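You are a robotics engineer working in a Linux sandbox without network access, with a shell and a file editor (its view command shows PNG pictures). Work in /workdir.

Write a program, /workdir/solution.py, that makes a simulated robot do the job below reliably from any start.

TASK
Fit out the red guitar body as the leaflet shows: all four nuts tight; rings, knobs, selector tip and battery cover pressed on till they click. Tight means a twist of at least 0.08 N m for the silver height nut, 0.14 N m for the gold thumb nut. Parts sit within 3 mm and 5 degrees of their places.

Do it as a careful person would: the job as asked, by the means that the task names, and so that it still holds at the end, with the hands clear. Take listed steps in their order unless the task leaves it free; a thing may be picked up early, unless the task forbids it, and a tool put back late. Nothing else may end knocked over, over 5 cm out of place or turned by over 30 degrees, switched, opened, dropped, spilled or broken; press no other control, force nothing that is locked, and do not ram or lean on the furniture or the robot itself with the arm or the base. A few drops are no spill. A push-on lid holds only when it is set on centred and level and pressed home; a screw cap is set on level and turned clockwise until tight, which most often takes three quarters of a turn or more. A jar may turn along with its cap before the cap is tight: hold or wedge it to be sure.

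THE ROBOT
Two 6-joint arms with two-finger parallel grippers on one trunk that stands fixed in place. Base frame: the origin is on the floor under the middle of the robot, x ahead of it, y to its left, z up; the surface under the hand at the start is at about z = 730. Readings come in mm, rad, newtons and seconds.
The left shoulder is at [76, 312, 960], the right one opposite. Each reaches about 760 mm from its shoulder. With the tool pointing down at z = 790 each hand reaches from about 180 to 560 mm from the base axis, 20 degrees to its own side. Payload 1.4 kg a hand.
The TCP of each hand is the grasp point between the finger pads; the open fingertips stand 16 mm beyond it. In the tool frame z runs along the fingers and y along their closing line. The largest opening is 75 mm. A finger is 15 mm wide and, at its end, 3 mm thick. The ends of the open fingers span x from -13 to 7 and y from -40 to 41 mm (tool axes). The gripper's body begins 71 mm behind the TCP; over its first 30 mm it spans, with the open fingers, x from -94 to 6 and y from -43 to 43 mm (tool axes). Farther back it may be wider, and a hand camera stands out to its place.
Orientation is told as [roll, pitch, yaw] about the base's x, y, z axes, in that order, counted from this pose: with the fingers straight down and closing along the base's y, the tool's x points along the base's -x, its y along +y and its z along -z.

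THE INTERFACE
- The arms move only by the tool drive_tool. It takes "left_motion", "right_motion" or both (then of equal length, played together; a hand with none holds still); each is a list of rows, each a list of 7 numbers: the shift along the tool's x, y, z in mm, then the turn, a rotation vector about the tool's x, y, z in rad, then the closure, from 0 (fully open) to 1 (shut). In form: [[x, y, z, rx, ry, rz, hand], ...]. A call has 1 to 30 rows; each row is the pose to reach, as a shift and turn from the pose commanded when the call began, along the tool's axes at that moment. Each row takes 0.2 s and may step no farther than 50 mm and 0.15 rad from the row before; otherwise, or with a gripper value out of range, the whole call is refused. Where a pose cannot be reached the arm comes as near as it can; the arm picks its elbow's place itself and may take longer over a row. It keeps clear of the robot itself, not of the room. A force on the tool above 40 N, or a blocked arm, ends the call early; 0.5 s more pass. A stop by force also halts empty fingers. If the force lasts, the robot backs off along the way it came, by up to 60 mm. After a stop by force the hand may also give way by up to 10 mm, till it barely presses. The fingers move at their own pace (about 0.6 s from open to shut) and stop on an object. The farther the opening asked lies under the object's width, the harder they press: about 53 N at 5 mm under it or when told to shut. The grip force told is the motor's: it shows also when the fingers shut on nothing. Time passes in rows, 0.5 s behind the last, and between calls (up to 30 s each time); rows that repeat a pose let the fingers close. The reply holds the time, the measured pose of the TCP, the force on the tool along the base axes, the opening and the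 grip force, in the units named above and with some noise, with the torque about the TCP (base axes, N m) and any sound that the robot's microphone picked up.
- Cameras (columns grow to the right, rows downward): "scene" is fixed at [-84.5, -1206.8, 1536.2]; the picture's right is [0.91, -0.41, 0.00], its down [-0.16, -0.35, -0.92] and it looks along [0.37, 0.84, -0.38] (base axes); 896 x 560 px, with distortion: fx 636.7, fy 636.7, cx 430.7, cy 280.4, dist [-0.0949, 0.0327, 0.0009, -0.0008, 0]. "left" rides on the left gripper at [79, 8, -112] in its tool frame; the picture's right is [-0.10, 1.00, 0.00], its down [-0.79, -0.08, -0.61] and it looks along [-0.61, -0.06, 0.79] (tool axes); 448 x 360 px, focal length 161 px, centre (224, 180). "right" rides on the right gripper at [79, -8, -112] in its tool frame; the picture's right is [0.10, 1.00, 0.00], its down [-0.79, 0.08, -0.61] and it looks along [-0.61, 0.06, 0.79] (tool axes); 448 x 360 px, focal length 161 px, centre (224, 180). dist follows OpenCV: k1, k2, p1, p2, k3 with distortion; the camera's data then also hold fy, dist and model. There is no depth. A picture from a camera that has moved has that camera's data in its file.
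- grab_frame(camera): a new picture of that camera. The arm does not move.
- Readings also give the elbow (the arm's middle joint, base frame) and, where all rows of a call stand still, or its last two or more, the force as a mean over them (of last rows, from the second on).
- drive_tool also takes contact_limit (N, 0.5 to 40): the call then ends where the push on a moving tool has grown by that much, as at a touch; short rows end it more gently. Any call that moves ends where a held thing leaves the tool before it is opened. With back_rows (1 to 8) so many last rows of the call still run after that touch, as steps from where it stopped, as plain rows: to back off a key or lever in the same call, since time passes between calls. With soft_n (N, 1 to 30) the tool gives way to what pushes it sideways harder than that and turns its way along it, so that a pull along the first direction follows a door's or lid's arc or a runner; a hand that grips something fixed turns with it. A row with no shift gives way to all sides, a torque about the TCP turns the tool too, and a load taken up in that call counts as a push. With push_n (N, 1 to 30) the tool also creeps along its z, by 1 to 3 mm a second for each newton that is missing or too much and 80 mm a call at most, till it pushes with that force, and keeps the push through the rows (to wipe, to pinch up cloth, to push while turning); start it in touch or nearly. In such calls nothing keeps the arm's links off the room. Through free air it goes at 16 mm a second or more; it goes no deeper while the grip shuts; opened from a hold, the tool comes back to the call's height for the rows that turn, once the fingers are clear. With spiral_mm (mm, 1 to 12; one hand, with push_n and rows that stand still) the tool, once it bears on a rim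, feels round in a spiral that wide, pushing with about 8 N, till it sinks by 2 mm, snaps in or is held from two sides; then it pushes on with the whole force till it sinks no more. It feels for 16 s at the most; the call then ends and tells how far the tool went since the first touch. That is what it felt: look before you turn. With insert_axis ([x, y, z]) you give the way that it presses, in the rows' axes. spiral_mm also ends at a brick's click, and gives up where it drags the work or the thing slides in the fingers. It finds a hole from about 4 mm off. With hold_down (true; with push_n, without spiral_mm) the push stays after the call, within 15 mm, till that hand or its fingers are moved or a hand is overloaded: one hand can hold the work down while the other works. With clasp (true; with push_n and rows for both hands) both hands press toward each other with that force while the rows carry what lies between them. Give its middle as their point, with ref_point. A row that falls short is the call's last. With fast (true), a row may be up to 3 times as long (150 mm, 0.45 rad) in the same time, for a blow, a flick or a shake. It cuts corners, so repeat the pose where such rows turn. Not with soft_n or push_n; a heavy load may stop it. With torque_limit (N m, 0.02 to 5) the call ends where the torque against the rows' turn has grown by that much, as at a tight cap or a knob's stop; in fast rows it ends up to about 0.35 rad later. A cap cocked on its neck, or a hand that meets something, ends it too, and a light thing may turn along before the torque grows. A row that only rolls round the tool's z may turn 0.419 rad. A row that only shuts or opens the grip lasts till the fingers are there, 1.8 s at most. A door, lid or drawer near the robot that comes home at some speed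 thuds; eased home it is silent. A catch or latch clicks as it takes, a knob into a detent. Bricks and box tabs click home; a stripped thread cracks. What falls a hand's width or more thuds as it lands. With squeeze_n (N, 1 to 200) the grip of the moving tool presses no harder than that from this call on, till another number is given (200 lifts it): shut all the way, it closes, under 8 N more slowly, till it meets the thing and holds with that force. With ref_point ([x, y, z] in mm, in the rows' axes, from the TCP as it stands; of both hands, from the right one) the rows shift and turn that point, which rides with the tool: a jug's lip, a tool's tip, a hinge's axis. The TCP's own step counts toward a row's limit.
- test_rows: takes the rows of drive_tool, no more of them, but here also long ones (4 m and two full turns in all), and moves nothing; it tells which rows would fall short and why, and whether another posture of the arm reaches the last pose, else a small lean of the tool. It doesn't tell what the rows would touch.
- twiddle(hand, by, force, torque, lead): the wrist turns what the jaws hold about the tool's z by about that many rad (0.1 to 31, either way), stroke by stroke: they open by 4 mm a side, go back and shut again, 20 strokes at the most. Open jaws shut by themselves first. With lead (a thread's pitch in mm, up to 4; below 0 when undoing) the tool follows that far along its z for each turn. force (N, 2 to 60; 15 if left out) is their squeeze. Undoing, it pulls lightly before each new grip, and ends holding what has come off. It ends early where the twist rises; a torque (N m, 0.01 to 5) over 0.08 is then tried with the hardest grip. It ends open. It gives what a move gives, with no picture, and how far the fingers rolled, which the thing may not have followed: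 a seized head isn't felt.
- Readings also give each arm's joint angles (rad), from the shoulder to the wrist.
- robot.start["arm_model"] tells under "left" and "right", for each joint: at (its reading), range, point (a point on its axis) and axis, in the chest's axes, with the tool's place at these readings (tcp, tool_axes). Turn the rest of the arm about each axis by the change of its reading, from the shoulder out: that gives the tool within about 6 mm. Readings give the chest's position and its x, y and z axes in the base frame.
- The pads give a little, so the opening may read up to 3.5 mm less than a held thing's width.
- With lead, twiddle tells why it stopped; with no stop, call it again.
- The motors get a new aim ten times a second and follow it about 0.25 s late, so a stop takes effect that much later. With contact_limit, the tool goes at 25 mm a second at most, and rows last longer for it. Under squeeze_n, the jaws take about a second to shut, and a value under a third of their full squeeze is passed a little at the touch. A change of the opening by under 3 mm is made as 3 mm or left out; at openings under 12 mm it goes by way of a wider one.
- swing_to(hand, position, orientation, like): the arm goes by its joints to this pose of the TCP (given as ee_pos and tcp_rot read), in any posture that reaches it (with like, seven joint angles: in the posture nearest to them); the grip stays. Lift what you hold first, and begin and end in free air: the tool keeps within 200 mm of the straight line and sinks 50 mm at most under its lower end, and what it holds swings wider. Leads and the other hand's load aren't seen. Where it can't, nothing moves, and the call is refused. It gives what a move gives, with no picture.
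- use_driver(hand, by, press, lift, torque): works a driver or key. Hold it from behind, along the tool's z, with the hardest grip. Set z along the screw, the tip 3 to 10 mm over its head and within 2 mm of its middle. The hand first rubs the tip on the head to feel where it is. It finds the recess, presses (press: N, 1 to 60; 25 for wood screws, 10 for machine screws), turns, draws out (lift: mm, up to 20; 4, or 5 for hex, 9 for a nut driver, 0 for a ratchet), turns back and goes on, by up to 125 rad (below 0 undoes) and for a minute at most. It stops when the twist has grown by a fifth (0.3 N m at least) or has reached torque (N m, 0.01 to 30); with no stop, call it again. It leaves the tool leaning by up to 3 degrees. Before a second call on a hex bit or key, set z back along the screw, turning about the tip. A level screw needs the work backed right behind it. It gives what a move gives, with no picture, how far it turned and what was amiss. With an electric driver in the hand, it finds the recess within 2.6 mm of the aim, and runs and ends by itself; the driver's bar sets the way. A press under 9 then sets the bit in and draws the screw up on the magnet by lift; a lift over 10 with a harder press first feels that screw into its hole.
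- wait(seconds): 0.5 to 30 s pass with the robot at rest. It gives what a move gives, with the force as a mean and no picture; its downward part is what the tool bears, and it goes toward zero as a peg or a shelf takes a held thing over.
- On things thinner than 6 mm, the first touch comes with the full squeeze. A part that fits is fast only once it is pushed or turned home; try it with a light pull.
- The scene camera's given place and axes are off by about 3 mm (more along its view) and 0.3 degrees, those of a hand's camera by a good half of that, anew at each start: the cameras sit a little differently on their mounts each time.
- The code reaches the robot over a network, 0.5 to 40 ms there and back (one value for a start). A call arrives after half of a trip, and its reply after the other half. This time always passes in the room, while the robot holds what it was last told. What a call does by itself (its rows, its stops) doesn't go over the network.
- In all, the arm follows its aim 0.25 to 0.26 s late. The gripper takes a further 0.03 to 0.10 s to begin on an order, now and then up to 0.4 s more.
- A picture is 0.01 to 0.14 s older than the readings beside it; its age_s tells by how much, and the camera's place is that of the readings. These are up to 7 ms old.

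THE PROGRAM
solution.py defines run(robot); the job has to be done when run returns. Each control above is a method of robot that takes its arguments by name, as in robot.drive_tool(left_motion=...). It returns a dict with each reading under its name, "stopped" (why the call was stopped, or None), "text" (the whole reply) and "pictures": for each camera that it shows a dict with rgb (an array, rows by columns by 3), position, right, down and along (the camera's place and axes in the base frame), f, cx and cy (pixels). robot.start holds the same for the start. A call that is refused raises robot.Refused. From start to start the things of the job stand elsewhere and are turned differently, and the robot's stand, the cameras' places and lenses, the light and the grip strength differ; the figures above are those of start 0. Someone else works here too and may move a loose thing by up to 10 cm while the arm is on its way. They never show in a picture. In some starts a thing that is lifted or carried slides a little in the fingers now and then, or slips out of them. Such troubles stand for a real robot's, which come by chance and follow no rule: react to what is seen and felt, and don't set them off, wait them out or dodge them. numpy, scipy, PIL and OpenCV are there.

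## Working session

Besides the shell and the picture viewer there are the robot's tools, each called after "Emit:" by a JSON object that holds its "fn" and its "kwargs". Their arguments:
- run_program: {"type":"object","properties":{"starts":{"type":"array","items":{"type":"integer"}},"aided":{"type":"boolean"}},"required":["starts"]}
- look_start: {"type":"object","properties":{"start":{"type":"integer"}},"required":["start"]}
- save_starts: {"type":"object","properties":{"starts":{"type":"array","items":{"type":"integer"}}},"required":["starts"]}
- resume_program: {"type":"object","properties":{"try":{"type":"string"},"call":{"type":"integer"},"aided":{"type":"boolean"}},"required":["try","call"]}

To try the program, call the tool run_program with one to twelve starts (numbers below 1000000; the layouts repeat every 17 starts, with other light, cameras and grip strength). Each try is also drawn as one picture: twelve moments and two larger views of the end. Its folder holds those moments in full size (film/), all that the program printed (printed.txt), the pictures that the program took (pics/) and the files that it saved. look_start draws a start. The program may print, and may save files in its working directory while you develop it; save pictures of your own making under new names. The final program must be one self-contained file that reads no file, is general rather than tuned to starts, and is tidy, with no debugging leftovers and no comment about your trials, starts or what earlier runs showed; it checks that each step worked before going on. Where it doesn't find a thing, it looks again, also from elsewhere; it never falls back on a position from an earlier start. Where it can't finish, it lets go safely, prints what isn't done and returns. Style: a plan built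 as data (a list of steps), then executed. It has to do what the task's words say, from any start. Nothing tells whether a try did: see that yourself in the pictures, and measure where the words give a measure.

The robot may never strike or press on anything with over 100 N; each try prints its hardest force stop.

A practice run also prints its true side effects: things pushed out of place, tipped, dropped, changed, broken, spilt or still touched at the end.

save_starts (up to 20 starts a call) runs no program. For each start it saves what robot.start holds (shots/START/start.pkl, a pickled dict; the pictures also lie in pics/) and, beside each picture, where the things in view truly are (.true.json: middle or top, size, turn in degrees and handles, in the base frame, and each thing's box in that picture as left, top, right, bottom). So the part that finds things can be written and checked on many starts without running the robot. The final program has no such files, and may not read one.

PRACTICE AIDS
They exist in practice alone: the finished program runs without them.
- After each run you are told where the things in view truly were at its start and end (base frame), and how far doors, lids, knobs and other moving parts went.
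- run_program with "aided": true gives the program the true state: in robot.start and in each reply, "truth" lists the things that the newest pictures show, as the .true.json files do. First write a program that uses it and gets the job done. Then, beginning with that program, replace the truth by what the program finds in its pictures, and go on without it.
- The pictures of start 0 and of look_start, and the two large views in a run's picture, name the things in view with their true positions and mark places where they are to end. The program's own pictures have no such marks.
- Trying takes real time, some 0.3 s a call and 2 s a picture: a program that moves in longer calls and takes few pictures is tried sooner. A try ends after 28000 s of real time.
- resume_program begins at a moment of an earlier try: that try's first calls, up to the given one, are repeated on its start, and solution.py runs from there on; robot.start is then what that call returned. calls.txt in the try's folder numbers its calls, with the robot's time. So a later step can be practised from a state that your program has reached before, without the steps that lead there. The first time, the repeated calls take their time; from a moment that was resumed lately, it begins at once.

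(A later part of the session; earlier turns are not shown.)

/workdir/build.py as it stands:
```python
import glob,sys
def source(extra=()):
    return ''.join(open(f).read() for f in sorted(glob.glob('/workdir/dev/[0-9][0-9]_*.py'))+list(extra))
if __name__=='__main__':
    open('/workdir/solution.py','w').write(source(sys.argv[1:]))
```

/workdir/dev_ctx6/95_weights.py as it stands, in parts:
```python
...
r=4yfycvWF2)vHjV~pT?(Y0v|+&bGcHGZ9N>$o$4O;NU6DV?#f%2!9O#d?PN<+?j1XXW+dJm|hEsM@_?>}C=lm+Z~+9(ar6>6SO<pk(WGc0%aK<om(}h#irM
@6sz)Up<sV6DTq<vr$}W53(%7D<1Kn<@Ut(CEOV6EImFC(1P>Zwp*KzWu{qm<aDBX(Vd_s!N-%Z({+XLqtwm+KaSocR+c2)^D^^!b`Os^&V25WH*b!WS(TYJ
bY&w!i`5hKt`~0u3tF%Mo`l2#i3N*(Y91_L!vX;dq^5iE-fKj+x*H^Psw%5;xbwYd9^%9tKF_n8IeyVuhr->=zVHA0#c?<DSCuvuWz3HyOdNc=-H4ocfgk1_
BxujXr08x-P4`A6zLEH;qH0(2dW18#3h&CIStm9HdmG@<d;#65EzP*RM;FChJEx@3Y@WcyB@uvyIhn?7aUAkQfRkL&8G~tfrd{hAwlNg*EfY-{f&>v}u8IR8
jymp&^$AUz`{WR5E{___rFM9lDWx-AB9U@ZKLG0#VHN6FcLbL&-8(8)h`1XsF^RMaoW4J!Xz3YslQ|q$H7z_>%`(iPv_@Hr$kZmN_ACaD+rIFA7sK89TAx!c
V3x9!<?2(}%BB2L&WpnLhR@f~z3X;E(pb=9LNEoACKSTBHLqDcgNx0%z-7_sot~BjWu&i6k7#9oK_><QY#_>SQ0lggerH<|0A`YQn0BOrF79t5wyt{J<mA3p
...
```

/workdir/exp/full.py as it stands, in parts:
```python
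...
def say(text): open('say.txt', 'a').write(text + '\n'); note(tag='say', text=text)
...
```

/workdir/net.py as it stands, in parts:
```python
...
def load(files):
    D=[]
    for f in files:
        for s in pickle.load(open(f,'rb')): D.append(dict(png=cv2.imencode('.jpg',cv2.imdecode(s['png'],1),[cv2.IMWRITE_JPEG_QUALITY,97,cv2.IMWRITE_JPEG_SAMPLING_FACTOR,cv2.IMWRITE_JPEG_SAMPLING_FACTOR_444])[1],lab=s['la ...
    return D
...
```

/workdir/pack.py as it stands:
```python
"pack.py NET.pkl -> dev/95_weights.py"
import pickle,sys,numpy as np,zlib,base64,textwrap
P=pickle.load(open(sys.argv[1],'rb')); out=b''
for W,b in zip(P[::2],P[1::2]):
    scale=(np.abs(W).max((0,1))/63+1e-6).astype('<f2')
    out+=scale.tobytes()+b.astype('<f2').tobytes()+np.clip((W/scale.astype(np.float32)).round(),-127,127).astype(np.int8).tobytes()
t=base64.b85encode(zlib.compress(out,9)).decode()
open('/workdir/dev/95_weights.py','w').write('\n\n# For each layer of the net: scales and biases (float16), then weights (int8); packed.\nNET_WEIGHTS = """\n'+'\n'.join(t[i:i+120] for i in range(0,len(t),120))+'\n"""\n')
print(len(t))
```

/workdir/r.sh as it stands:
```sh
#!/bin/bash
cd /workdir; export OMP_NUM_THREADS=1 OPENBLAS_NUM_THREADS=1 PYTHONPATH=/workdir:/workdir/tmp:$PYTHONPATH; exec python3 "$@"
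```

```bash
cd /workdir && python3 pack.py data/net3.pkl; awk '/^height nut t 135/,/^tailpiece/' runs/023_start64/say.txt | cut -c1-190 | head -120
```

```text
99488
height nut t 135 call 89 real 73 cpu 15
  seen [1.19] [0.74] [-132.9 -201.1  -44. ] T0 err [-0.2  0.   0. ] trueT 0
    plan 12.8 take 4.2 onward 1.4 stops 63
  seen [1.13] [0.72] [-131.6 -200.8  -44. ] T0 err [1.  0.3 0. ] trueT 0
    plan 10.8 take 2.2 onward 1.4 stops 63
  seen [1.0, 0.77] [0.68, 0.64] [-133.  -201.3  -44. ] T0 err [-0.3 -0.2  0. ] trueT 0
  right tilt 8 final False opening 38 miss [ 0.6 -0.8  0.6]
  width 17.3 of 20.0
    load 0.70 value -0.22 gain 0.07 moved 2.4 err [-0.2 -1.4 -0.7] trueT 0
  put at [  66. -150.  -36.] tilt 8 slant 0 lift 0.0 miss [ 0.2 -1.6 -0.8]
  seen [1.08] [0.73] [  65.1 -152.   -32. ] T0 err [-0.2  0.1  0. ] trueT 0
    plan 5.2 take 1.6 onward 1.4 stops 0
  seen [1.14] [0.82] [  65.6 -152.   -32. ] T0 err [0.2 0.1 0. ] trueT 0
    plan 3.2 take 1.6 onward 1.4 stops 0
  seen [1.14, 1.16] [0.81, 0.73] [  65.6 -152.   -32. ] T0 err [0.2 0.1 0. ] trueT 0
  left tilt 0 final True opening 38 miss [-0.2 -0.9 -0.2]
  width 18.2 of 20.0
    load 0.56 value -0.24 gain 0.01 moved 0.3 err [-0.1  0.1  1.1] trueT 0
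  fitting at tilt 1 lift 0.0
    load 0.62 value 0.52 gain 0.06 moved 0.5 err [-0.2 -0.2 -0. ] trueT 1
    load 0.46 value 0.06 gain 0.03 moved 0.6 err [ 0.   0.4 -0.6] trueT 1
  dab 0 aim [0. 0.] top 14.5 landed [-0.7 -0.5 13.1] now [-0.2 -1.7  7.6]
  sink left -0.6 z 23.5 F [6.5, -3.1, 0.9] w 18.2
  inspect 0.62 n 48 like 0.92 off [ 0.3 -0.1 -0.9 -2.7 -4.1  0. ] true [-79.7  36.9  11. ] yaw -153.0 T 0
  inspect 0.59 n 99 like 0.86 off [ 0.1  0.1  0.2  5.2  0.5 -0. ] true [-79.7  36.9  11. ] yaw -153.0 T 0
  inspect 0.62 n 148 like 0.88 off [-0.3  0.5 -0.1  0.7 -4.4  0. ] true [-79.7  36.9  11. ] yaw -153.0 T 0
  strokes left tilt 0 turn 180
    turned 0.50 made 3.12 stops 0 miss [ 0.3 -0.5  1.8] w 18.9 Tz 0.06  true [-79.7  36.9  10. ] yaw 29.0 T 0
    turned 0.99 made 3.11 stops 0 miss [0.6 0.2 2.6] w 18.9 Tz 0.07  true [-79.7  36.9  10. ] yaw -150.0 T 0
    turned 1.49 made 3.11 stops 0 miss [-0.5  1.3  1.7] w 18.9 Tz 0.03  true [-79.7  36.9  10. ] yaw 31.0 T 0
    turned 1.98 made 3.11 stops 0 miss [0.5 0.7 3.1] w 18.9 Tz 0.06  true [-79.7  36.9   9. ] yaw -148.0 T 0
    turned 1.99 made 0.08 stops 1 miss [0.2 0.4 1.4] w 18.9 Tz -0.07 stopped in row 4 (left hand): the torque grew by the amount  true [-79.7  36.9   9. ] yaw -153.0 T 0
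    turned 2.01 made 0.07 stops 2 miss [ 0.8 -0.5 -0.3] w 18.9 Tz -0.1 stopped in row 4 (left hand): the torque grew by the amount  true [-79.7  36.9   9. ] yaw -158.0 T 0
    turned 2.50 made 3.12 stops 0 miss [0.2 2.  2.3] w 18.6 Tz 0.08  true [-79.7  36.9   9. ] yaw 22.0 T 0
    turned 3.00 made 3.11 stops 0 miss [-0.1 -0.7  0.5] w 18.6 Tz 0.1  true [-79.7  36.9   8. ] yaw -159.0 T 0
    turned 3.01 made 0.07 stops 1 miss [ 0.4  0.1 -0.7] w 18.6 Tz -0.06 stopped in row 4 (left hand): the torque grew by the amount  true [-79.7  36.9   8. ] yaw -164.0 T 0
    turned 3.50 made 3.11 stops 0 miss [0.4 0.7 1.7] w 17.6 Tz 0.08  true [-79.7  36.9   8. ] yaw 10.0 T 0
    turned 3.51 made 0.05 stops 1 miss [-0.1 -1.1 -2.4] w 17.6 Tz -0.05 stopped in row 3 (left hand): the torque grew by the amount  true [-79.7  36.9   8. ] yaw 6.0 T 0
    turned 4.01 made 3.11 stops 0 miss [-0.2  1.1  1.4] w 17.6 Tz 0.06  true [-79.7  36.9   8. ] yaw -171.0 T 0
    turned 4.50 made 3.12 stops 0 miss [ 1.5 -0.8 -1.7] w 17.9 Tz 0.08  true [-79.7  36.9   7. ] yaw 9.0 T 0
    turned 5.00 made 3.11 stops 0 miss [-0.1 -0.9 -1. ] w 17.9 Tz 0.05  true [-79.7  36.9   7. ] yaw -170.0 T 0
    turned 5.49 made 3.12 stops 0 miss [0.1 0.4 0. ] w 17.6 Tz 0.08  true [-79.7  36.9   6. ] yaw 9.0 T 0
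    turned 5.95 made 2.88 stops 1 miss [0.3 0.8 0.1] w 17.6 Tz -0.05 stopped in row 5 (left hand): the torque grew by the amount  true [-79.7  37.9   6. ] yaw -154.0 T 0
    turned 6.14 made 1.18 stops 1 miss [-0.4 -1.4 -1.3] w 0.0 Tz -0.07 stopped in row 13 (left hand): the held thing left the tool; true [-78.7  35.9   6. ] yaw -154.0 T 0
    turned 6.32 made 1.15 stops 1 miss [-0.8 -1.1 -1.7] w 0.0 Tz -0.04 stopped in row 12 (left hand): the held thing left the tool; true [-78.7  36.9   6. ] yaw -154.0 T 0
    turned 6.70 made 2.35 stops 1 miss [0.5 0.2 0.3] w 0.0 Tz -0.01 stopped in row 23 (left hand): the held thing left the tool; true [-79.7  35.9   6. ] yaw -150.0 T 0
    turned 6.70 made 0.04 stops 2 miss [ 0.9 -1.2 -0.8] w 18.9 Tz -0.23 stopped in row 3 (left hand): the torque grew by the amount  true [-79.7  35.9   6. ] yaw -152.0 T 0
  inspect 0.60 n 48 like 0.54 off [-1.3  0.4 -0.4  0.6 -2.   0. ] true [-79.7  35.9   6. ] yaw -152.0 T 0
height nut t 746 call 343 real 428 cpu 79
  seen [1.51] [0.83] [-342.5 -171.5  -32. ] T0 err [-0.9 -0.4  0. ] trueT 0
    plan 3.2 take 1.6 onward 1.4 stops 0
  seen [1.49, 0.8] [0.83, 0.75] [-342.4 -171.3  -32. ] T0 err [-0.8 -0.2  0. ] trueT 0
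  left tilt 0 final True opening 38 miss [-0.7 -0.2  0.3]
  width 18.6 of 20.0
    load 0.68 value 0.60 gain 0.04 moved 0.3 err [-1.  -0.9  0.9] trueT 1
  fitting at tilt 1 lift 0.0
    load 0.55 value 0.48 gain -0.04 moved 0.4 err [-0.7  0.8  0.9] trueT 1
    load 0.53 value 0.24 gain 0.00 moved 0.3 err [-1.   0.7  0.8] trueT 2
  dab 0 aim [0. 0.] top 14.5 landed [ 0.4  0.4 15. ] now [-0.  -2.2  7. ]
  sink left 0.3 z 24.8 F [1.5, -0.1, -0.5] w 18.6
  inspect 0.58 n 48 like 0.63 off [ 0.4  0.  -0.6 -0.9 -1.8 -0. ] true [-79.7 -38.1  11. ] yaw -138.0 T 0
  strokes left tilt 0 turn 180
    turned 0.50 made 3.12 stops 0 miss [ 0.3 -0.8 -0.4] w 17.6 Tz 0.07  true [-79.7 -38.1  11. ] yaw 53.0 T 0
    turned 0.52 made 0.12 stops 1 miss [ 0.1  0.2 -0.5] w 17.9 Tz -0.08 stopped in row 4 (left hand): the torque grew by the amount  true [-79.7 -38.1  11. ] yaw 46.0 T 0
    turned 1.01 made 3.12 stops 0 miss [-0.6 -0.6  0. ] w 17.6 Tz 0.06  true [-79.7 -38.1  10. ] yaw -127.0 T 0
    turned 1.51 made 3.11 stops 0 miss [-0.5 -0.2  0.9] w 17.6 Tz 0.09  true [-79.7 -38.1  10. ] yaw 55.0 T 0
    turned 1.53 made 0.13 stops 1 miss [-0.9  1.   0.4] w 17.6 Tz -0.06 stopped in row 5 (left hand): the torque grew by the amount  true [-79.7 -38.1  10. ] yaw 46.0 T 0
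    turned 2.02 made 3.12 stops 0 miss [-0.6 -0.1 -1.3] w 17.6 Tz 0.08  true [-79.7 -38.1   9. ] yaw -126.0 T 0
    turned 2.04 made 0.08 stops 1 miss [-0.2  0.4 -0.5] w 17.9 Tz -0.1 stopped in row 4 (left hand): the torque grew by the amount  true [-79.7 -38.1   9. ] yaw -131.0 T 0
    turned 2.05 made 0.11 stops 2 miss [0.  0.7 0.1] w 17.6 Tz -0.08 stopped in row 4 (left hand): the torque grew by the amount  true [-79.7 -37.1   9. ] yaw -135.0 T 0
    turned 2.55 made 3.12 stops 0 miss [-0.3  1.4  0.5] w 17.6 Tz 0.09  true [-79.7 -37.1   9. ] yaw 54.0 T 0
    turned 2.57 made 0.11 stops 1 miss [1.3 1.3 1.5] w 17.6 Tz -0.1 stopped in row 4 (left hand): the torque grew by the amount  true [-79.7 -37.1   9. ] yaw 47.0 T 0
    turned 3.06 made 3.11 stops 0 miss [0.8 1.1 1.8] w 17.6 Tz 0.08  true [-79.7 -37.1   9. ] yaw -127.0 T 0
    turned 3.56 made 3.11 stops 0 miss [0.2 0.2 0.6] w 17.6 Tz 0.07  true [-79.7 -37.1   8. ] yaw 55.0 T 0
    turned 3.58 made 0.13 stops 1 miss [1.7 1.  1.1] w 17.6 Tz -0.05 stopped in row 5 (left hand): the torque grew by the amount  true [-79.7 -37.1   8. ] yaw 46.0 T 0
    turned 4.08 made 3.13 stops 0 miss [-1.   0.7 -0.2] w 17.6 Tz 0.06  true [-79.7 -36.1   8. ] yaw -126.0 T 0
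    turned 4.57 made 3.12 stops 0 miss [ 0.4 -0.9 -0.1] w 17.6 Tz 0.1  true [-79.7 -36.1   7. ] yaw 54.0 T 0
    turned 4.59 made 0.10 stops 1 miss [-0.9 -0.9 -1.4] w 17.6 Tz -0.05 stopped in row 4 (left hand): the torque grew by the amount  true [-79.7 -36.1   7. ] yaw 47.0 T 0
    turned 4.69 made 0.65 stops 1 miss [-0.9  0.2  0.4] w 17.6 Tz -0.06 stopped in row 9 (left hand): the torque grew by the amount  true [-79.7 -36.1   7. ] yaw 15.0 T 0
    turned 5.19 made 3.12 stops 0 miss [-0.4  0.2  0.3] w 17.6 Tz 0.09  true [-79.7 -36.1   7. ] yaw -169.0 T 0
    turned 5.69 made 3.13 stops 0 miss [-0.2 -0.3 -0.7] w 17.9 Tz 0.07  true [-79.7 -36.1   6. ] yaw 8.0 T 0
    turned 5.77 made 0.55 stops 1 miss [-1.3 -0.9 -1.2] w 17.6 Tz -0.15 stopped in row 8 (left hand): the torque grew by the amount  true [-79.7 -36.1   6. ] yaw -23.0 T 0
    turned 5.79 made 0.11 stops 2 miss [-0.8 -0.4 -0.9] w 18.6 Tz -0.1 stopped in row 4 (left hand): the torque grew by the amount  true [-79.7 -36.1   6. ] yaw -30.0 T 0
    turned 6.20 made 2.58 stops 1 miss [-0.7  0.5 -0.5] w 17.6 Tz -0.1 stopped in row 3 (left hand): the torque grew by the amount  true [-79.7 -36.1   6. ] yaw -138.0 T 0
    turned 6.61 made 2.58 stops 1 miss [-0.6 -0.7  0.3] w 17.6 Tz -0.06 stopped in row 3 (left hand): the torque grew by the amount  true [-79.7 -36.1   6. ] yaw -138.0 T 0
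    turned 6.65 made 0.25 stops 2 miss [-0.5  0.6 -0.7] w 17.9 Tz -0.05 stopped in row 5 (left hand): the torque grew by the amount  true [-79.7 -36.1   6. ] yaw -138.0 T 0
  inspect 0.62 n 47 like 0.26 off [-1.4  0.2 -1.3  1.  -1.5  0. ] true [-79.7 -36.1   6. ] yaw -138.0 T 0
tailpiece t 1267 call 592 real 695 cpu 87
```

```bash
cd /workdir && cat rl.py | head -30; cat > tmp/v1.py <<'EOF'
import sys,pickle,numpy as np
d=pickle.load(open(f'runs/{sys.argv[1]}/log.pkl','rb')); a,b=int(sys.argv[2]),int(sys.argv[3])
n=0
for e in d['log']:
    if e['call']!='note': n=e['n']
    if not a<=n<=b: continue
    if e['call']=='note' and e.get('tag')=='say' and 'turned' in e['text']: print('      ',e['text'][:40], e['text'][-22:])
    if e['call']=='drive_tool' and 'torque_limit' in e['args']:
        s='left' if 'left_motion' in e['args'] else 'right'; r=e['reply']
        print(e['n'],len(e['args'][s+'_motion']),'T',r[s+'_wrist_torque'],'F',r[s+'_ft_force'],'w',r[s+'_width'],'g',r[s+'_finger_force'],(r['stopped'] or '')[11:50])
EOF
./r.sh tmp/v1.py 023_start64 500 592
```

```text
"read run logs"
from lib import *
def readlog(path):
    D=pickle.load(open(path+'/log.pkl','rb'))
    return D
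def picture(e):
    p=dict(next(iter(e['reply']['pictures'].values()))); p['rgb']=cv2.imdecode(p['rgb'],1); return p
def geos(d):
    G={}
    for side,old in d['geo'].items():
        g=Geometry(d['start'],side); g.__dict__.update(old); G[side]=g
    return G
def pose_at(G,e,side): return G[side].tool(G[side].chain.inverse(read_pose(e['reply'],side)))
502 24 T [0.03, -0.08, 0.06] F [5.4, -3.6, -0.1] w 17.6 g 42.3 
503 6 T [0.01, -0.13, 0.1] F [3.8, -3.4, -0.2] w 17.6 g 42.4 
           turned 4.57 made 3.12 stops 0 miss [ .1   7. ] yaw 54.0 T 0
511 24 T [-0.1, -0.13, -0.05] F [5.3, 0.0, 2.1] w 17.6 g 41.8 row 4 (left hand): the torque grew by t
           turned 4.59 made 0.10 stops 1 miss [ .1   7. ] yaw 47.0 T 0
520 24 T [-0.12, -0.08, -0.06] F [4.6, -1.2, 2.1] w 17.6 g 42.1 row 9 (left hand): the torque grew by t
           turned 4.69 made 0.65 stops 1 miss [ .1   7. ] yaw 15.0 T 0
529 24 T [0.11, -0.09, 0.06] F [6.3, -3.5, -0.1] w 17.6 g 38.5 
530 6 T [0.0, 0.03, 0.09] F [5.0, -3.4, -0.8] w 17.6 g 38.4 
           turned 5.19 made 3.12 stops 0 miss [    7. ] yaw -169.0 T 0
538 24 T [0.03, 0.07, 0.02] F [6.2, -3.1, -0.8] w 17.9 g 39.6 
539 6 T [0.05, 0.04, 0.07] F [5.1, -2.9, -0.2] w 17.9 g 40.1 
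           turned 5.69 made 3.13 stops 0 miss [ 6.1   6. ] yaw 8.0 T 0
547 24 T [-0.17, -0.3, -0.15] F [4.0, -1.4, 1.3] w 17.6 g 41.0 row 8 (left hand): the torque grew by t
           turned 5.77 made 0.55 stops 1 miss [ 1   6. ] yaw -23.0 T 0
556 24 T [-0.07, -0.15, -0.1] F [4.8, -1.0, 1.2] w 18.6 g 45.2 row 4 (left hand): the torque grew by t
           turned 5.79 made 0.11 stops 2 miss [ 1   6. ] yaw -30.0 T 0
565 24 T [0.04, 0.03, -0.01] F [6.5, -3.6, -0.2] w 17.9 g 39.3 
566 6 T [-0.05, 0.13, -0.1] F [-5.4, 4.9, -0.5] w 17.6 g 38.5 row 3 (left hand): the torque grew by t
           turned 6.20 made 2.58 stops 1 miss [    6. ] yaw -138.0 T 0
576 24 T [0.04, 0.07, 0.03] F [6.5, -3.4, -0.7] w 17.9 g 38.0 
577 6 T [-0.02, 0.1, -0.06] F [-2.9, 4.7, -0.5] w 17.9 g 37.4 row 3 (left hand): the torque grew by t
           turned 6.61 made 2.58 stops 1 miss [    6. ] yaw -138.0 T 0
587 24 T [-0.11, -0.12, -0.05] F [0.4, -0.2, 0.0] w 17.9 g 40.8 row 5 (left hand): the torque grew by t
           turned 6.65 made 0.25 stops 2 miss [    6. ] yaw -138.0 T 0
```

```bash
cd /workdir && awk '/^thumb nut t 1394/,/^silver pickup/' runs/023_start64/say.txt | sed 's/stopped in //; s/(left hand): the //; s/ by the amount//' | cut -c1-160 | head -90
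```

```text
thumb nut t 1394 call 657 real 757 cpu 99
  seen [1.07] [0.83] [-442.1 -190.6  -42. ] T0 err [-1.5 -0.5  0. ] trueT 0
    plan 2.3 take 1.2 onward 1.0 stops 0
  seen [1.05, 0.45] [0.83, 0.48] [-442.  -190.4  -42. ] T0 err [-1.3 -0.3  0. ] trueT 0
  left tilt 0 final True opening 39 miss [-0.1  0.2 -0.4]
  width 19.2 of 21.0
  TROUBLE the hand was stopped | row 6 held thing left the tool; the commanded pose is now the measured one
  lost the load
  seen [1.09] [0.73] [  25.3 -174.5  -30. ] T0 err [-0.1 -0.4  0. ] trueT 0
    plan 2.3 take 1.2 onward 1.0 stops 0
  seen [1.07, 1.02] [0.73, 0.75] [  25.4 -174.6  -30. ] T0 err [ 0.1 -0.5  0. ] trueT 0
  left tilt 0 final True opening 39 miss [ 0.9 -0.6 -0.5]
  width 19.5 of 21.0
    load 0.67 value 0.69 gain -0.06 moved 0.8 err [ 0.8 -0.5  0.7] trueT 0
  fitting at tilt 2 lift 0.0
    load 0.53 value 0.67 gain 0.03 moved 0.4 err [-0.4 -1.   0.4] trueT 3
    load 0.63 value 0.50 gain 0.02 moved 0.5 err [-0.2 -1.  -0.3] trueT 4
  dab 0 aim [-3.9 -2.2] top 3.2 landed [-3.8 -1.3  3.5] now [-3.7 -1.8  2.5]
    load 0.56 value 0.56 gain 0.00 moved 0.2 err [ 0.3 -1.1  0.7] trueT 5
  dab 1 aim [0. 0.] top 2.5 landed [-0.2 -0.8  1.1] now [ 0.2 -0.4 -2.2]
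  sink left 0.0 z 36.5 F [-1.9, 0.9, 2.7] w 19.5
  inspect 0.67 n 55 like 0.66 off [-0.4  0.5 -1.2 -3.2 -3.3 -0. ] true [-126.7   41.9   28. ] yaw -97.0 T 0
  inspect 0.57 n 122 like 0.61 off [ 0.3 -0.2  1.  -0.6 -3.3 -0.1] true [-126.7   41.9   28. ] yaw -97.0 T 0
  strokes left tilt 0 turn 180
    turned 0.49 made 3.11 stops 0 miss [ 0.9 -0.3  0.4] w 19.5 Tz 0.04  true [-126.7   41.9   27. ] yaw 88.0 T 0
    turned 0.99 made 3.11 stops 0 miss [1.1 1.1 2.7] w 18.6 Tz 0.08  true [-126.7   41.9   27. ] yaw -82.0 T 0
    turned 1.48 made 3.11 stops 0 miss [1.  1.1 3.1] w 18.6 Tz 0.1  true [-126.7   41.9   26. ] yaw 99.0 T 0
    turned 1.98 made 3.11 stops 0 miss [1.  1.  3.1] w 18.6 Tz 0.1  true [-126.7   41.9   26. ] yaw -80.0 T 0
    turned 2.47 made 3.11 stops 0 miss [0.2 0.4 2.6] w 18.6 Tz 0.06  true [-126.7   41.9   25. ] yaw 100.0 T 0
    turned 2.97 made 3.12 stops 0 miss [-0.4 -1.3 -1.1] w 18.6 Tz 0.07  true [-126.7   41.9   25. ] yaw -81.0 T 0
    turned 3.47 made 3.11 stops 0 miss [-0.4 -0.5 -1.8] w 18.6 Tz 0.07  true [-126.7   41.9   24. ] yaw 99.0 T 0
    turned 3.96 made 3.11 stops 0 miss [ 0.   0.2 -0.1] w 18.6 Tz 0.04  true [-126.7   41.9   24. ] yaw -81.0 T 0
    turned 4.46 made 3.11 stops 0 miss [-0.  -1.  -0.5] w 18.6 Tz 0.07  true [-126.7   41.9   23. ] yaw 100.0 T 0
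    turned 4.95 made 3.11 stops 0 miss [0.5 1.  0.5] w 18.6 Tz 0.05  true [-126.7   41.9   23. ] yaw -81.0 T 0
    turned 5.45 made 3.12 stops 0 miss [-0.   1.9  3.1] w 18.6 Tz 0.11  true [-126.7   41.9   22. ] yaw 99.0 T 0
    turned 5.94 made 3.12 stops 0 miss [ 0.5 -0.2 -0.2] w 18.6 Tz 0.06  true [-126.7   41.9   22. ] yaw -81.0 T 0
    turned 6.44 made 3.10 stops 0 miss [0.  2.7 4.1] w 18.6 Tz 0.26  true [-126.7   41.9   22. ] yaw -126.0 T 0
    turned 6.44 made 0.04 stops 1 miss [0.  0.3 1.2] w 18.9 Tz 0.03 row 4 torque grew  true [-126.7   41.9   22. ] yaw -126.0 T 0
    turned 6.68 made 1.51 stops 1 miss [-0.3 -0.2  0.8] w 0.0 Tz -0.05 row 16 held thing left the tool; true [-126.7   39.9   22. ] yaw -126.0 T 0
    turned 6.69 made 0.05 stops 2 miss [-0.  -0.8 -0.9] w 18.6 Tz -0.24 row 4 torque grew  true [-126.7   39.9   22. ] yaw -129.0 T 0
  inspect 0.56 n 52 like 0.54 off [ 0.2  0.4 -1.  -0.1 -1.7  0. ] true [-126.7   39.9   22. ] yaw -129.0 T 0
thumb nut t 1871 call 861 real 1034 cpu 110
  seen [1.11] [0.86] [-449.2 -192.8  -42. ] T0 err [-1.5 -0.7  0. ] trueT 0
    plan 2.3 take 1.2 onward 1.0 stops 0
  seen [1.1, -0.12] [0.84, 0.45] [-449. -193.  -42.] T0 err [-1.3 -0.9  0. ] trueT 0
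  seen [1.22] [0.79] [-448.2 -192.3  -42. ] T0 err [-0.6 -0.2  0. ] trueT 0
    plan 2.3 take 1.2 onward 1.0 stops 0
  seen [1.2, -0.04] [0.81, 0.42] [-448.2 -192.4  -42. ] T0 err [-0.5 -0.3  0. ] trueT 0
  seen [1.08] [0.86] [-448.2 -192.4  -42. ] T0 err [-0.5 -0.3  0. ] trueT 0
    plan 2.3 take 1.2 onward 1.0 stops 0
  seen [1.05, 0.79] [0.86, 0.64] [-447.9 -192.5  -42. ] T0 err [-0.3 -0.4  0. ] trueT 0
  left tilt 0 final True opening 39 miss [ 0.6 -1.   0.7]
  width 18.6 of 21.0
    load 0.58 value 0.38 gain 0.01 moved 0.6 err [ 0.1 -0.1  0.9] trueT 1
  fitting at tilt 0 lift 0.0
    load 0.53 value 0.49 gain 0.00 moved 0.3 err [-0.5  0.6  1.3] trueT 1
    load 0.54 value 0.52 gain 0.00 moved 0.2 err [0.2 0.4 0.9] trueT 1
  dab 0 aim [-3.9  2.3] top 3.2 landed [-3.   2.1  3.8] now [-3.1  1.9  3.5]
    load 0.54 value 0.56 gain 0.03 moved 0.2 err [-0.7 -0.   1.5] trueT 1
  dab 1 aim [0. 0.] top 3.5 landed [ 0.2 -0.7  3.6] now [-1.1 -1.2 -0.6]
  sink left 0.0 z 39.1 F [-5.7, 2.1, 1.5] w 18.6
  inspect 0.58 n 54 like 0.56 off [ 0.1 -0.2  0.5 -0.5  0.8 -0. ] true [-126.7  -42.1   28. ] yaw 81.0 T 0
  strokes left tilt 0 turn 180
    turned 0.49 made 3.11 stops 0 miss [1.2 1.2 2. ] w 19.5 Tz 0.05  true [-126.7  -42.1   27. ] yaw -95.0 T 0
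    turned 0.99 made 3.11 stops 0 miss [ 0.3 -0.5  1.7] w 19.5 Tz 0.09  true [-126.7  -42.1   27. ] yaw 89.0 T 0
    turned 1.49 made 3.11 stops 0 miss [ 0.7 -0.1  0.5] w 18.6 Tz 0.05  true [-126.7  -42.1   26. ] yaw -82.0 T 0
    turned 1.50 made 0.09 stops 1 miss [-0.2 -0.2 -0.5] w 18.6 Tz -0.11 row 4 torque grew  true [-126.7  -42.1   26. ] yaw -87.0 T 0
    turned 2.00 made 3.12 stops 0 miss [ 0.  -1.6 -1.2] w 18.6 Tz 0.08  true [-126.7  -42.1   26. ] yaw 98.0 T 0
    turned 2.49 made 3.13 stops 0 miss [ 0.6 -0.8 -1.1] w 18.6 Tz 0.11  true [-126.7  -42.1   25. ] yaw -81.0 T 0
    turned 2.99 made 3.11 stops 0 miss [1.2 0.7 1.5] w 18.6 Tz 0.09  true [-126.7  -42.1   25. ] yaw 100.0 T 0
    turned 3.49 made 3.12 stops 0 miss [ 0.2 -1.1 -0.4] w 18.6 Tz 0.1  true [-126.7  -42.1   24. ] yaw -81.0 T 0
    turned 3.98 made 3.12 stops 0 miss [ 0.  -0.7  0.1] w 18.6 Tz 0.07  true [-126.7  -42.1   24. ] yaw 100.0 T 0
    turned 4.48 made 3.12 stops 0 miss [-0.1 -0.4  0.3] w 18.6 Tz 0.06  true [-126.7  -42.1   23. ] yaw -80.0 T 0
    turned 4.98 made 3.12 stops 0 miss [ 0.2 -1.5 -1.4] w 18.6 Tz 0.05  true [-126.7  -42.1   23. ] yaw 100.0 T 0
    turned 5.02 made 0.30 stops 1 miss [-0.1 -1.3 -1.5] w 18.6 Tz -0.11 row 5 torque grew  true [-126.7  -42.1   23. ] yaw 82.0 T 0
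    turned 5.04 made 0.12 stops 2 miss [-0.8 -0.6 -0.7] w 19.8 Tz -0.07 row 4 torque grew  true [-126.7  -42.1   23. ] yaw 76.0 T 0
    turned 5.54 made 3.11 stops 0 miss [-0.7  0.3  0.8] w 19.8 Tz 0.07  true [-126.7  -42.1   22. ] yaw -103.0 T 0
    turned 6.03 made 3.10 stops 0 miss [0.4 0.3 0.6] w 19.8 Tz 0.14  true [-126.7  -42.1   22. ] yaw 80.0 T 0
    turned 6.48 made 2.83 stops 1 miss [-0.5 -1.4 -0. ] w 18.6 Tz -0.1 row 4 torque grew  true [-127.7  -42.1   22. ] yaw 28.0 T 0
    turned 6.98 made 3.13 stops 0 miss [-0.2 -0.3 -0.3] w 18.9 Tz 0.03  true [-127.7  -42.1   22. ] yaw 3.0 T 0
    turned 7.00 made 0.14 stops 1 miss [-1.3 -0.5 -0.7] w 18.6 Tz -0.23 row 4 torque grew  true [-127.7  -42.1   22. ] yaw 2.0 T 0
    turned 7.03 made 0.16 stops 2 miss [-1.9 -0.7 -0.5] w 18.6 Tz -0.16 row 5 torque grew  true [-127.7  -42.1   22. ] yaw 1.0 T 0
  inspect 0.54 n 52 like 0.45 off [-0.8 -0.4  0.2  0.2  1.   0. ] true [-127.7  -42.1   22. ] yaw 1.0 T 0
silver pickup t 2376 call 1082 real 1361 cpu 124
```

```bash
cd /workdir && cat > tmp/sec.sh <<'EOF'
#!/bin/bash
# sec.sh RUN from to [width]
awk "/^$2/{f=1} /^$3/{if(f&&n)exit} f{n++;print}" /workdir/runs/$1/say.txt | sed 's/stopped in //; s/(\(left\|right\) hand): the //; s/ by the amount//; s/; the commanded pose is now the measured one//; s/  */ /g; s/\[ /[/g' | cut -c1-${4:-150}
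EOF
chmod +x tmp/sec.sh; tmp/sec.sh 023_start64 "selector t" "knob t 3568" | head -120
```

```text
selector t 2821 call 1300 real 1637 cpu 173
 seen [1.0] [0.81] [111.5 -183.9 -13.9] T5 err [0.2 0.2 1.1] trueT 0
 plan 9.4 take 1.1 onward 1.9 stops 7
 seen [0.93, 0.83] [0.79, 0.81] [111.5 -183.8 -15. ] T0 err [0.2 0.3 0. ] trueT 0
 right tilt 0 final False opening 33 miss [0.5 0.9 0.5]
 width 29.8 of 15.0
 TROUBLE the selector did not lie between the fingers as planned | 
 seen [1.01] [0.8] [111.8 -184.1 -15. ] T0 err [0.4 0. 0. ] trueT 0
 plan 3.1 take 1.1 onward 1.9 stops 0
 seen [0.96, 1.0] [0.8, 0.77] [112.2 -183.8 -15. ] T0 err [0.8 0.3 0. ] trueT 0
 right tilt 0 final True opening 33 miss [-0.7 -0.6 0.3]
 width 24.3 of 15.0
 TROUBLE the selector did not lie between the fingers as planned | 
 seen [0.94] [0.83] [115.9 -183.5 -15. ] T0 err [0.5 -0.4 0. ] trueT 0
 plan 3.3 take 1.3 onward 1.9 stops 0
 seen [0.91, 0.92] [0.82, 0.79] [116. -183.3 -15. ] T0 err [0.6 -0.2 0. ] trueT 0
 right tilt 0 final True opening 33 miss [0.5 -0.1 -0.6]
 width 24.3 of 15.0
 TROUBLE the selector did not lie between the fingers as planned | 
 seen [0.3] [0.76] [120.3 -213.3 -31. ] T64 err [0.9 -1.2 0. ] trueT 63
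 plan inf take 1.2 onward 1.9 stops 7
 seen [0.46] [0.73] [119.9 -213.2 -31. ] T64 err [0.6 -1.1 0. ] trueT 63
 plan inf take 1.2 onward 1.9 stops 7
 slide by [5.5 9.5 0. ] right tilt 19
 miss [5.8 -5. -4.4] z -9.9 F [1.7, 2.8, -1.6] w 0.0
 miss [6.2 -10. -6.6] z -12.2 F [-4.7, -0.1, 3.6] w 0.0
 seen [0.47] [0.71] [119.5 -207.5 -31. ] T64 err [0.1 -0.4 1. ] trueT 64
 plan inf take 1.3 onward 1.9 stops 7
 seen [0.51] [0.75] [120.2 -207.6 -31. ] T64 err [0.8 -0.5 1. ] trueT 64
 plan inf take 1.3 onward 1.9 stops 7
 slide by [5.2 3. 0. ] right tilt 19
 miss [1.2 -1. -1.1] z -6.7 F [1.4, 2.1, 0.0] w 0.0
 miss [5.7 -4. -0.9] z -6.5 F [-1.4, 0.8, -0.4] w 0.0
 seen [0.82] [0.75] [128. -207.8 -31. ] T64 err [0.7 -0.7 1. ] trueT 64
 plan inf take 1.2 onward 1.9 stops 7
 seen [0.63] [0.71] [127.5 -207.8 -31. ] T64 err [0.2 -0.7 1. ] trueT 64
 plan inf take 1.2 onward 1.9 stops 7
 slide by [5.2 3. 0. ] right tilt 0
 miss [0.9 -2. 0. ] z -6.9 F [2.1, 4.6, 1.7] w 0.0
 miss [7.6 -0.8 0.2] z -6.8 F [-0.3, 2.4, 1.2] w 0.0
 seen [0.71] [0.72] [135.3 -206. -31. ] T64 err [1. -0.9 1. ] trueT 64
 plan inf take 1.6 onward 1.9 stops 7
 seen [0.72] [0.77] [134.7 -205.9 -31. ] T64 err [0.4 -0.8 1. ] trueT 64
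 plan inf take 1.6 onward 1.9 stops 7
 slide by [5.2 3. 0. ] right tilt 0
 miss [0.3 -0.4 0. ] z -7.0 F [2.3, 3.1, 1.1] w 0.0
 miss [5.2 1.5 0.1] z -6.8 F [0.4, 2.9, -0.6] w 0.0
 TROUBLE no way was found to take the selector | 
 seen [0.83] [0.74] [139.7 -203.2 -31. ] T64 err [0.3 -0.1 1. ] trueT 64
 plan 12.5 take 2.1 onward 1.9 stops 7
 seen [0.81, 0.5] [0.72, 0.79] [139.2 -203.2 -33.3] T64 err [-0.2 -0.1 -1.3] trueT 64
 TROUBLE the hand was stopped | right hand out of reach, approached as far as the arm can: row 2 (row 2: the arm would meet the robot's body; short by
 FAILED at step 6 of the leaflet, the hand was stopped
control plate t 3088 call 1441 real 1772 cpu 206
 seen [1.11] [0.63] [254.1 81.2 -19.5] T0 err [-0.2 -0.7 0.5] trueT 0
 plan 6.6 take 1.0 onward 2.8 stops 0
 seen [1.07, 1.16] [0.61, 0.71] [254.8 81.1 -19.5] T0 err [0.5 -0.8 0.5] trueT 0
 right tilt 22 final True opening 48 miss [0.2 1. 1.3]
 width 29.1 of 30.0
 TROUBLE the hand was stopped | row 6 held thing left the tool
 lost the load
 seen [1.15] [0.67] [255.4 79.9 -19.5] T0 err [-1. 0. 0.5] trueT 0
 plan 6.6 take 1.0 onward 2.8 stops 0
 seen [1.04, 1.09] [0.66, 0.72] [256.3 79.6 -19.5] T0 err [-0.1 -0.3 0.5] trueT 0
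 right tilt 22 final True opening 48 miss [-1. -0.2 -0.7]
 width 29.1 of 30.0
 load 0.69 value 0.77 gain 0.00 moved 1.1 err [-0.7 -0.6 -0.2] trueT 1
 fitting at tilt 21 lift 5.0
 load 0.67 value 0.85 gain 0.00 moved 0.4 err [0.6 0.8 -1.3] trueT 2
 load 0.68 value 0.94 gain 0.00 moved 0.3 err [0.9 1.1 -0.6] trueT 2
 dab 0 aim [0. 0.] top 14.5 landed [-1.3 -0.9 17.1] now [0.1 -2.3 13.3]
 load 0.69 value 0.94 gain 0.00 moved 0.2 err [1. 0.7 -1. ] trueT 2
 dab 1 aim [0.2 0. ] top 14.5 landed [-0.7 0. 17.4] now [2.9 -1. 7.3]
 sink left -1.9 z 16.7 F [-2.0, -2.2, -1.6] w 29.1
 inspect 0.76 n 113 like 1.16 off [0.2 -1.3 -1.2 -0.2 3.2 0.1] true [-93.7 -85.1 2. ] yaw 91.0 T 0
battery cover t 3201 call 1498 real 1838 cpu 217
 seen [1.31] [0.85] [399. -45.2 -27. ] T0 
 plan 9.7 take 1.4 onward 1.7 stops 56
 seen [1.31, 0.91] [0.85, 0.82] [399.1 -45.2 -27. ] T0 err [-0.3 -0.1 0. ] trueT 0
 right tilt 0 final False opening 29 miss [0.2 0. -0. ]
 width 10.9 of 11.2
 load 0.74 value 0.29 gain -0.02 moved 1.9 err [-0.7 0.4 -0.2] trueT 1
 put at [168. -114. -36.] tilt 1 slant 0 lift 0.0 miss [0.5 0.3 -0.7]
 seen [1.42] [0.89] [167. -113.7 -27. ] T0 
 plan 5.1 take 1.4 onward 1.7 stops 0
 seen [1.45] [0.82] [166.7 -114.1 -27. ] T0 
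 plan 3.1 take 1.4 onward 1.7 stops 0
 seen [1.36, 1.12] [0.82, 0.79] [167.1 -114.2 -27. ] T0 
 left tilt 0 final True opening 29 miss [2.2 1.7 3.2]
 TROUBLE the fingers did not get round the battery cover | 
 seen [1.34] [0.89] [167. -113.8 -27. ] T0 
 plan 7.6 take 1.9 onward 1.7 stops 0
 seen [1.41] [0.81] [166.6 -114. -27. ] T0 
 plan 5.6 take 2.1 onward 1.7 stops 0
 seen [1.31, 1.14] [0.81, 0.77] [167. -114.3 -27. ] T0 
 left tilt 0 final True opening 29 miss [0.3 -0.7 -1.8]
 width 10.9 of 11.2
 load 0.71 value 0.10 gain 0.01 moved 0.7 
 fitting at tilt 1 lift 0.0
 load 0.62 value -0.61 gain -0.00 moved 0.6 
 load 0.63 value -0.22 gain 0.00 moved 0.3 
 dab 0 aim [0. -4.5] top 4.0 landed [0.8 -3.6 7.2] now [-2.3 -8. 2.5]
 load 0.64 value -0.40 gain 0.00 moved 0.2 
 dab 1 aim [0. 0.] top 2.5 landed [0.5 1.8 6.8] now [-2.1 -8.1 -1. ]
 load 0.63 value -0.26 gain -0.00 moved 0.3 
 dab 2 aim [0. -0.2] top 2.5 landed [0.4 -0.4 1.3] now [-1.5 -2.8 -1.1]
 sink left 0.0 z 21.1 F [-4.6, 0.6, 2.7] w 10.9
 press 12 z 18.7 F [7.6, -1.2, 10.7] w 10.9
 press 18 z 16.6 F [-3.1, 1.1, 13.5] w 10.9
 press 24 z 13.3 F [3.3, -1.9, 19.4] w 10.9
 press 30 z 11.3 F [6.8, -2.6, 25.5] w 10.9
 inspect 0.38 n 113 like -0.74 off [0.4 0.7 0.2 0.1 1.1 0. ] 
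 inspect 0.33 n 254 like -0.62 off [0.1 -0.7 -0.9 -2.3 2. 1. ] 
 inspect 0.30 n 387 like -0.67 off [0.6 -1.6 1. -2.8 1.2 1.1] 
 TROUBLE the battery cover did not come to sit in its place | 
 seen [0.55] [0.65] [-90.3 81.1 5.5] T4 
 plan 9.9 take 1.6 onward 1.7 stops 56
 seen [0.72] [0.72] [-88.9 82.4 5.5] T7 
 plan 10.2 take 1.9 onward 1.7 stops 56
 seen [0.7, -0.66] [0.72, 0.68] [-88.9 82. 6.2] T7 err [0.8 2.1 -0.8] trueT 5
```

```bash
cd /workdir && tmp/sec.sh 023_start64 "battery cover t" "knob t 4053" | tail -n +45 | grep -v "^ load\|^ plan" | head -100; diff <(grep -A3 '^SELECTOR = ' dev_ctx6/25_kinds.py) <(grep -A3 '^SELECTOR = ' dev/25_kinds.py); grep -h -A8 "^selector t" runs/021_start*/say.txt | grep width
```

```text
 seen [0.7, -0.66] [0.72, 0.68] [-88.9 82. 6.2] T7 err [0.8 2.1 -0.8] trueT 5
 left tilt 10 final False opening 29 miss [0. 0.3 1.7]
 width 10.9 of 11.2
 put at [-228. -108. -36.] tilt 7 slant 0 lift 0.0 miss [-0.6 2.5 1.3]
 seen [1.33] [0.86] [-227.4 -105.9 -27. ] T0 err [-0.8 -0.8 0. ] trueT 0
 seen [1.31, 0.55] [0.86, 0.76] [-227.1 -105.7 -27. ] T0 err [-0.5 -0.6 0. ] trueT 0
 left tilt 0 final True opening 29 miss [-0.3 1.5 0.9]
 width 10.9 of 11.2
 fitting at tilt 0 lift 0.0
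 dab 0 aim [0. -4.5] top 4.0 landed [0.2 -3.2 6.2] now [-2.3 -7.2 1.3]
 dab 1 aim [0. 0.] top 1.3 landed [0.5 -1.5 -1.1] now [-0.3 -0.5 -1.7]
 sink left 0.0 z 23.6 F [2.1, 0.2, 4.2] w 10.9
 press 12 z 20.6 F [-1.7, 0.7, 9.2] w 10.9
 heard: snap | stops so far: 1
 press 18 z 17.6 F [4.2, -2.1, 13.9] w 10.9
 inspect 0.74 n 113 like -0.82 off [0.5 -1.2 -0.1 0.9 -0.6 0.1] true [-89.7 86.9 5. ] yaw 91.0 T 0
selector tip t 3568 call 1682 real 2050 cpu 241
knob t 3568 call 1682 real 2050 cpu 241
 seen [1.5] [0.75] [244.2 -125.2 -27.5] T0 err [-1.1 0.9 0.5] trueT 0
 seen [1.44, 1.19] [0.75, 0.82] [244.4 -125.6 -27.5] T0 err [-0.9 0.5 0.5] trueT 0
 right tilt 0 final True opening 39 miss [-0.1 0.3 -0.3]
 width 19.8 of 21.0
 fitting at tilt 1 lift 0.0
 base 0.72 [-93.5 -84.3 2.6]
 base 0.70 [-93.5 -84.2 2.7]
 dab 0 aim [0. 0.] top 12.0 landed [-1.4 -0.1 14.6] now [-1. 0.2 10.8]
 base 0.69 [-93.7 -84.2 2.7]
 dab 1 aim [0.2 0. ] top 12.0 landed [-0.7 -0.8 14.1] now [-1.5 -1.4 10.3]
 base 0.70 [-93.1 -84. 2.8]
 dab 2 aim [0.5 0.2] top 12.0 landed [-0. -0.1 14. ] now [1.7 -2. 10.4]
 base 0.71 [-93.2 -83.9 2.9]
 dab 3 aim [0.8 0.5] top 12.0 landed [0.9 1. 14.1] now [2. -1.4 10.5]
 base 0.67 [-92.9 -84. 2.8]
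 dab 4 aim [1. -0.5] top 12.0 landed [0.9 -1. 13.7] now [3.2 -2.4 10.8]
 base 0.69 [-93.2 -84. 2.8]
 dab 5 aim [-0.5 1. ] top 12.0 landed [-1.8 1.4 14.1] now [0.9 -0.7 11.1]
 base 0.69 [-93.1 -84. 2.8]
 dab 6 aim [0. 1.] top 12.0 landed [0. 1.1 11.2] now [-0. 1.1 10.9]
 base 0.66 [-92.9 -84.1 2.6]
 dab 7 aim [1.2 -0.2] top 12.0 landed [1.9 0.1 11.3] now [2.1 -0.4 11. ]
 base 0.69 [-93. -84. 2.7]
 dab 8 aim [0. -1.2] top 12.0 landed [0.5 -1.2 13.1] now [1.3 -1.4 11.4]
 base 0.69 [-92.9 -84. 2.7]
 dab 9 aim [-0.2 1. ] top 12.0 landed [-0.2 0. 12.2] now [-0.1 -0.7 11.2]
 base 0.71 [-93.1 -84. 2.6]
 dab 10 aim [-1. -1.8] top 12.0 landed [-1. -1.7 14.3] now [0.4 -3.7 11.6]
 base 0.68 [-93.1 -84. 2.8]
 dab 11 aim [-0.2 1.8] top 12.0 landed [-1. 1.2 11.9] now [-0.3 0.3 11.3]
 base 0.70 [-93.1 -84.1 2.6]
 dab 12 aim [1. 1.5] top 12.0 landed [-0.8 1.2 14.6] now [-2. 0.8 11.7]
 base 0.67 [-93.1 -84. 2.6]
 dab 13 aim [1.5 0.8] top 12.0 landed [0.7 0.5 12.6] now [1.9 -0.9 11.8]
 base 0.70 [-92.8 -84. 2.7]
 dab 14 aim [-2. -0.5] top 12.0 landed [-1.8 -0.7 12.3] now [-1.7 -2. 11.7]
 base 0.70 [-93.2 -83.9 2.8]
 dab 15 aim [1.5 -1.2] top 12.0 landed [0.5 -2.5 14.1] now [2.1 -2.7 12. ]
 base 0.68 [-93.1 -83.9 2.7]
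 dab 16 aim [1. 2.] top 12.0 landed [1.2 1.1 13.4] now [2.4 -0.1 11.7]
 base 0.68 [-93.1 -84.1 2.7]
 dab 17 aim [1.8 -1. ] top 12.0 landed [0.5 -1.1 12.3] now [0.5 -1.4 12. ]
 base 0.67 [-93.1 -84. 2.6]
 dab 18 aim [0.2 2.5] top 12.0 landed [1.2 1.6 12.2] now [1. 1.1 12. ]
 base 0.65 [-92.9 -84. 2.7]
 dab 19 aim [2.2 -1. ] top 12.0 landed [1.7 0. 13.5] now [1.8 -1.5 12.2]
 base 0.70 [-93.1 -83.9 2.9]
 dab 20 aim [0. 2.5] top 12.2 landed [-0.3 2.4 12.3] now [-0.4 1.8 11.9]
 base 0.65 [-93. -84. 2.7]
 dab 21 aim [2.2 -1.5] top 12.2 landed [3. -2.5 12.4] now [3.2 -2.6 12.2]
 base 0.71 [-93.1 -84. 2.7]
 dab 22 aim [-2.5 0. ] top 12.2 landed [-2. -1.2 12.2] now [-1.9 -1.4 12.2]
 base 0.69 [-93.3 -84. 2.7]
 dab 23 aim [2. -1.2] top 12.2 landed [1.8 -2.3 13. ] now [2.4 -2.4 12.7]
 TROUBLE the knob did not go in | 
 put at [-78. -156. -36.] tilt 4 slant 0 lift 0.3 miss [-0.6 1.3 2.8]
 seen [1.33] [0.73] [269.9 -182.4 -27.5] T0 err [-0.5 0.7 0.5] trueT 0
 seen [1.25, 1.31] [0.72, 0.82] [270.4 -182.1 -27.5] T0 err [0.1 1. 0.5] trueT 0
 right tilt 0 final True opening 39 miss [0.4 0. -0.8]
 width 18.9 of 21.0
 fitting at tilt 1 lift 0.0
 base 0.72 [-93.5 -84.2 1.8]
 base 0.71 [-93.8 -84.1 1. ]
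 dab 0 aim [0. 0.] top 12.0 landed [0.2 0.2 12.5] now [1.4 -1. 5.8]
 sink left 3.1 z 26.5 F [5.1, 5.0, 0.5] w 18.9
 sink left 1.9 z 25.4 F [0.0, -0.5, 2.4] w 18.9
 sink left 1.4 z 24.9 F [-4.0, -5.3, 4.5] w 18.9
 press 12 z 23.6 F [-1.3, -1.5, 8.5] w 18.9
 heard: snap | stops so far: 1
 press 18 z 21.9 F [3.0, 3.5, 16.2] w 18.9
 inspect 0.75 n 88 like 0.68 off [0.5 -0.1 2.7 -1.4 1.7 0. ] true [-66.7 -84.1 15. ] yaw -168.0 T 0
 inspect 0.75 n 193 like 0.89 off [0.3 -0.2 3.6 -1.3 -1.4 0. ] true [-66.7 -84.1 15. ] yaw -168.0 T 0
 inspect 0.70 n 288 like 0.81 off [0.5 -0.4 3. -1.9 -1.4 0. ] true [-66.7 -84.1 15. ] yaw -168.0 T 0
2c2
<                 [Pinch((0, 0, 0), Y, 15, 4.5 * Z, room=7), Pinch((0, 0, 12), Y, 3.6, 7 * Z, 2.5, room=10),
---
>                 [Pinch((0, 0, 0), Y, 15, 4.5 * Z), Pinch((0, 0, 12), Y, 3.6, 7 * Z, 2.5),
  width 14.4 of 15
  width 11.0 of 12
  width 14.4 of 15
  width 10.9 of 12
```

```bash
cd /workdir && cat vl.py; tmp/sec.sh 023_start64 "knob t 3568" "knob t 4053" | grep "^ load" | head -12; sed -n 40,50p lib.py
```

```text
"overlay of the fit notes of a run: vl.py RUN first last [radius]"
from rl import *
def show(run,a,b,r=45,tags=('load','fit'),out='tmp/a.png',s=4,cols=4,kind=None):
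    d=readlog(run); ims=[]; pic=None; K={k.name:k for k in globals().values() if isinstance(k,Kind)}
    for e in d['log']:
        if e['call']=='grab_frame': pic=e
        if e.get('tag') in tags and a<=pic['n']<=b and kind in (None,e['kind']):
            v=View(picture(pic),e['view']); im=draw(v,K[e['kind']].shape,e['pose'],s=s)
            im=draw(v,[(p,np.eye(4)) for p in (POSTS,*POCKETS.values())],np.eye(4),im,s,(255,255,0))
            c=cut(im,v,e['pose'][:3,3]-[0,0,8*(e['tag']=='load')],r,s,380); cv2.putText(c,'%d %s %.2f'%(pic['n'],e['tag'],e['score']),(4,16),0,.55,(0,255,255),2); ims.append(c)
            if 'twist' in e: print(pic['n'],e['kind'],e['twist'][:3],np.degrees(e['twist'][3:]),'%.2f'%e['score'],e['pose'][:3,3])
    montage(ims,cols,out)
if __name__=='__main__': show('runs/'+sys.argv[1],int(sys.argv[2]),int(sys.argv[3]),*map(int,sys.argv[4:5]),**({'kind':sys.argv[5]} if len(sys.argv)>5 else {}))
 load 0.68 value 0.90 gain -0.01 moved 2.7 err [-1.4 -0.1 -1.5] trueT 1
 load 0.71 value 0.58 gain 0.02 moved 0.4 err [-0.9 -1.3 -0.7] trueT 1
 load 0.65 value 0.48 gain 0.01 moved 0.2 err [-1.1 -0.4 -0.7] trueT 1
 load 0.64 value 0.50 gain 0.01 moved 0.2 err [-0.3 -0.3 -0.7] trueT 3
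 load 0.67 value 0.50 gain 0.02 moved 0.2 err [-0.2 -0.4 0.1] trueT 3
 load 0.68 value 0.54 gain 0.04 moved 0.2 err [0.1 -0.3 0.2] trueT 3
 load 0.64 value 0.52 gain 0.04 moved 0.2 err [0.4 0.5 0.5] trueT 3
 load 0.67 value 0.47 gain 0.03 moved 0.2 err [0.4 0.1 0.1] trueT 3
 load 0.70 value 0.47 gain 0.04 moved 0.2 err [-0.2 0.7 -0.4] trueT 3
 load 0.65 value 0.55 gain 0.04 moved 0.3 err [-0.5 0.2 0.6] trueT 3
 load 0.69 value 0.53 gain 0.04 moved 0.4 err [0.3 0.1 0.7] trueT 3
 load 0.69 value 0.45 gain 0.04 moved 0.2 err [0.5 0.8 0.3] trueT 3
def cut(im,view,p,r,s=3,out=None):
    u=(view.project(np.array(p,float))[0]+.5)*s
    o=cv2.getRectSubPix(im,(int(2*r*s),)*2,(float(u[0]),float(u[1])))[::-1,::-1].copy()
    return cv2.resize(o,(out,out),interpolation=cv2.INTER_AREA) if out else o
say=note=lambda *a,**k:None
extra=reading=lambda *a:''
```

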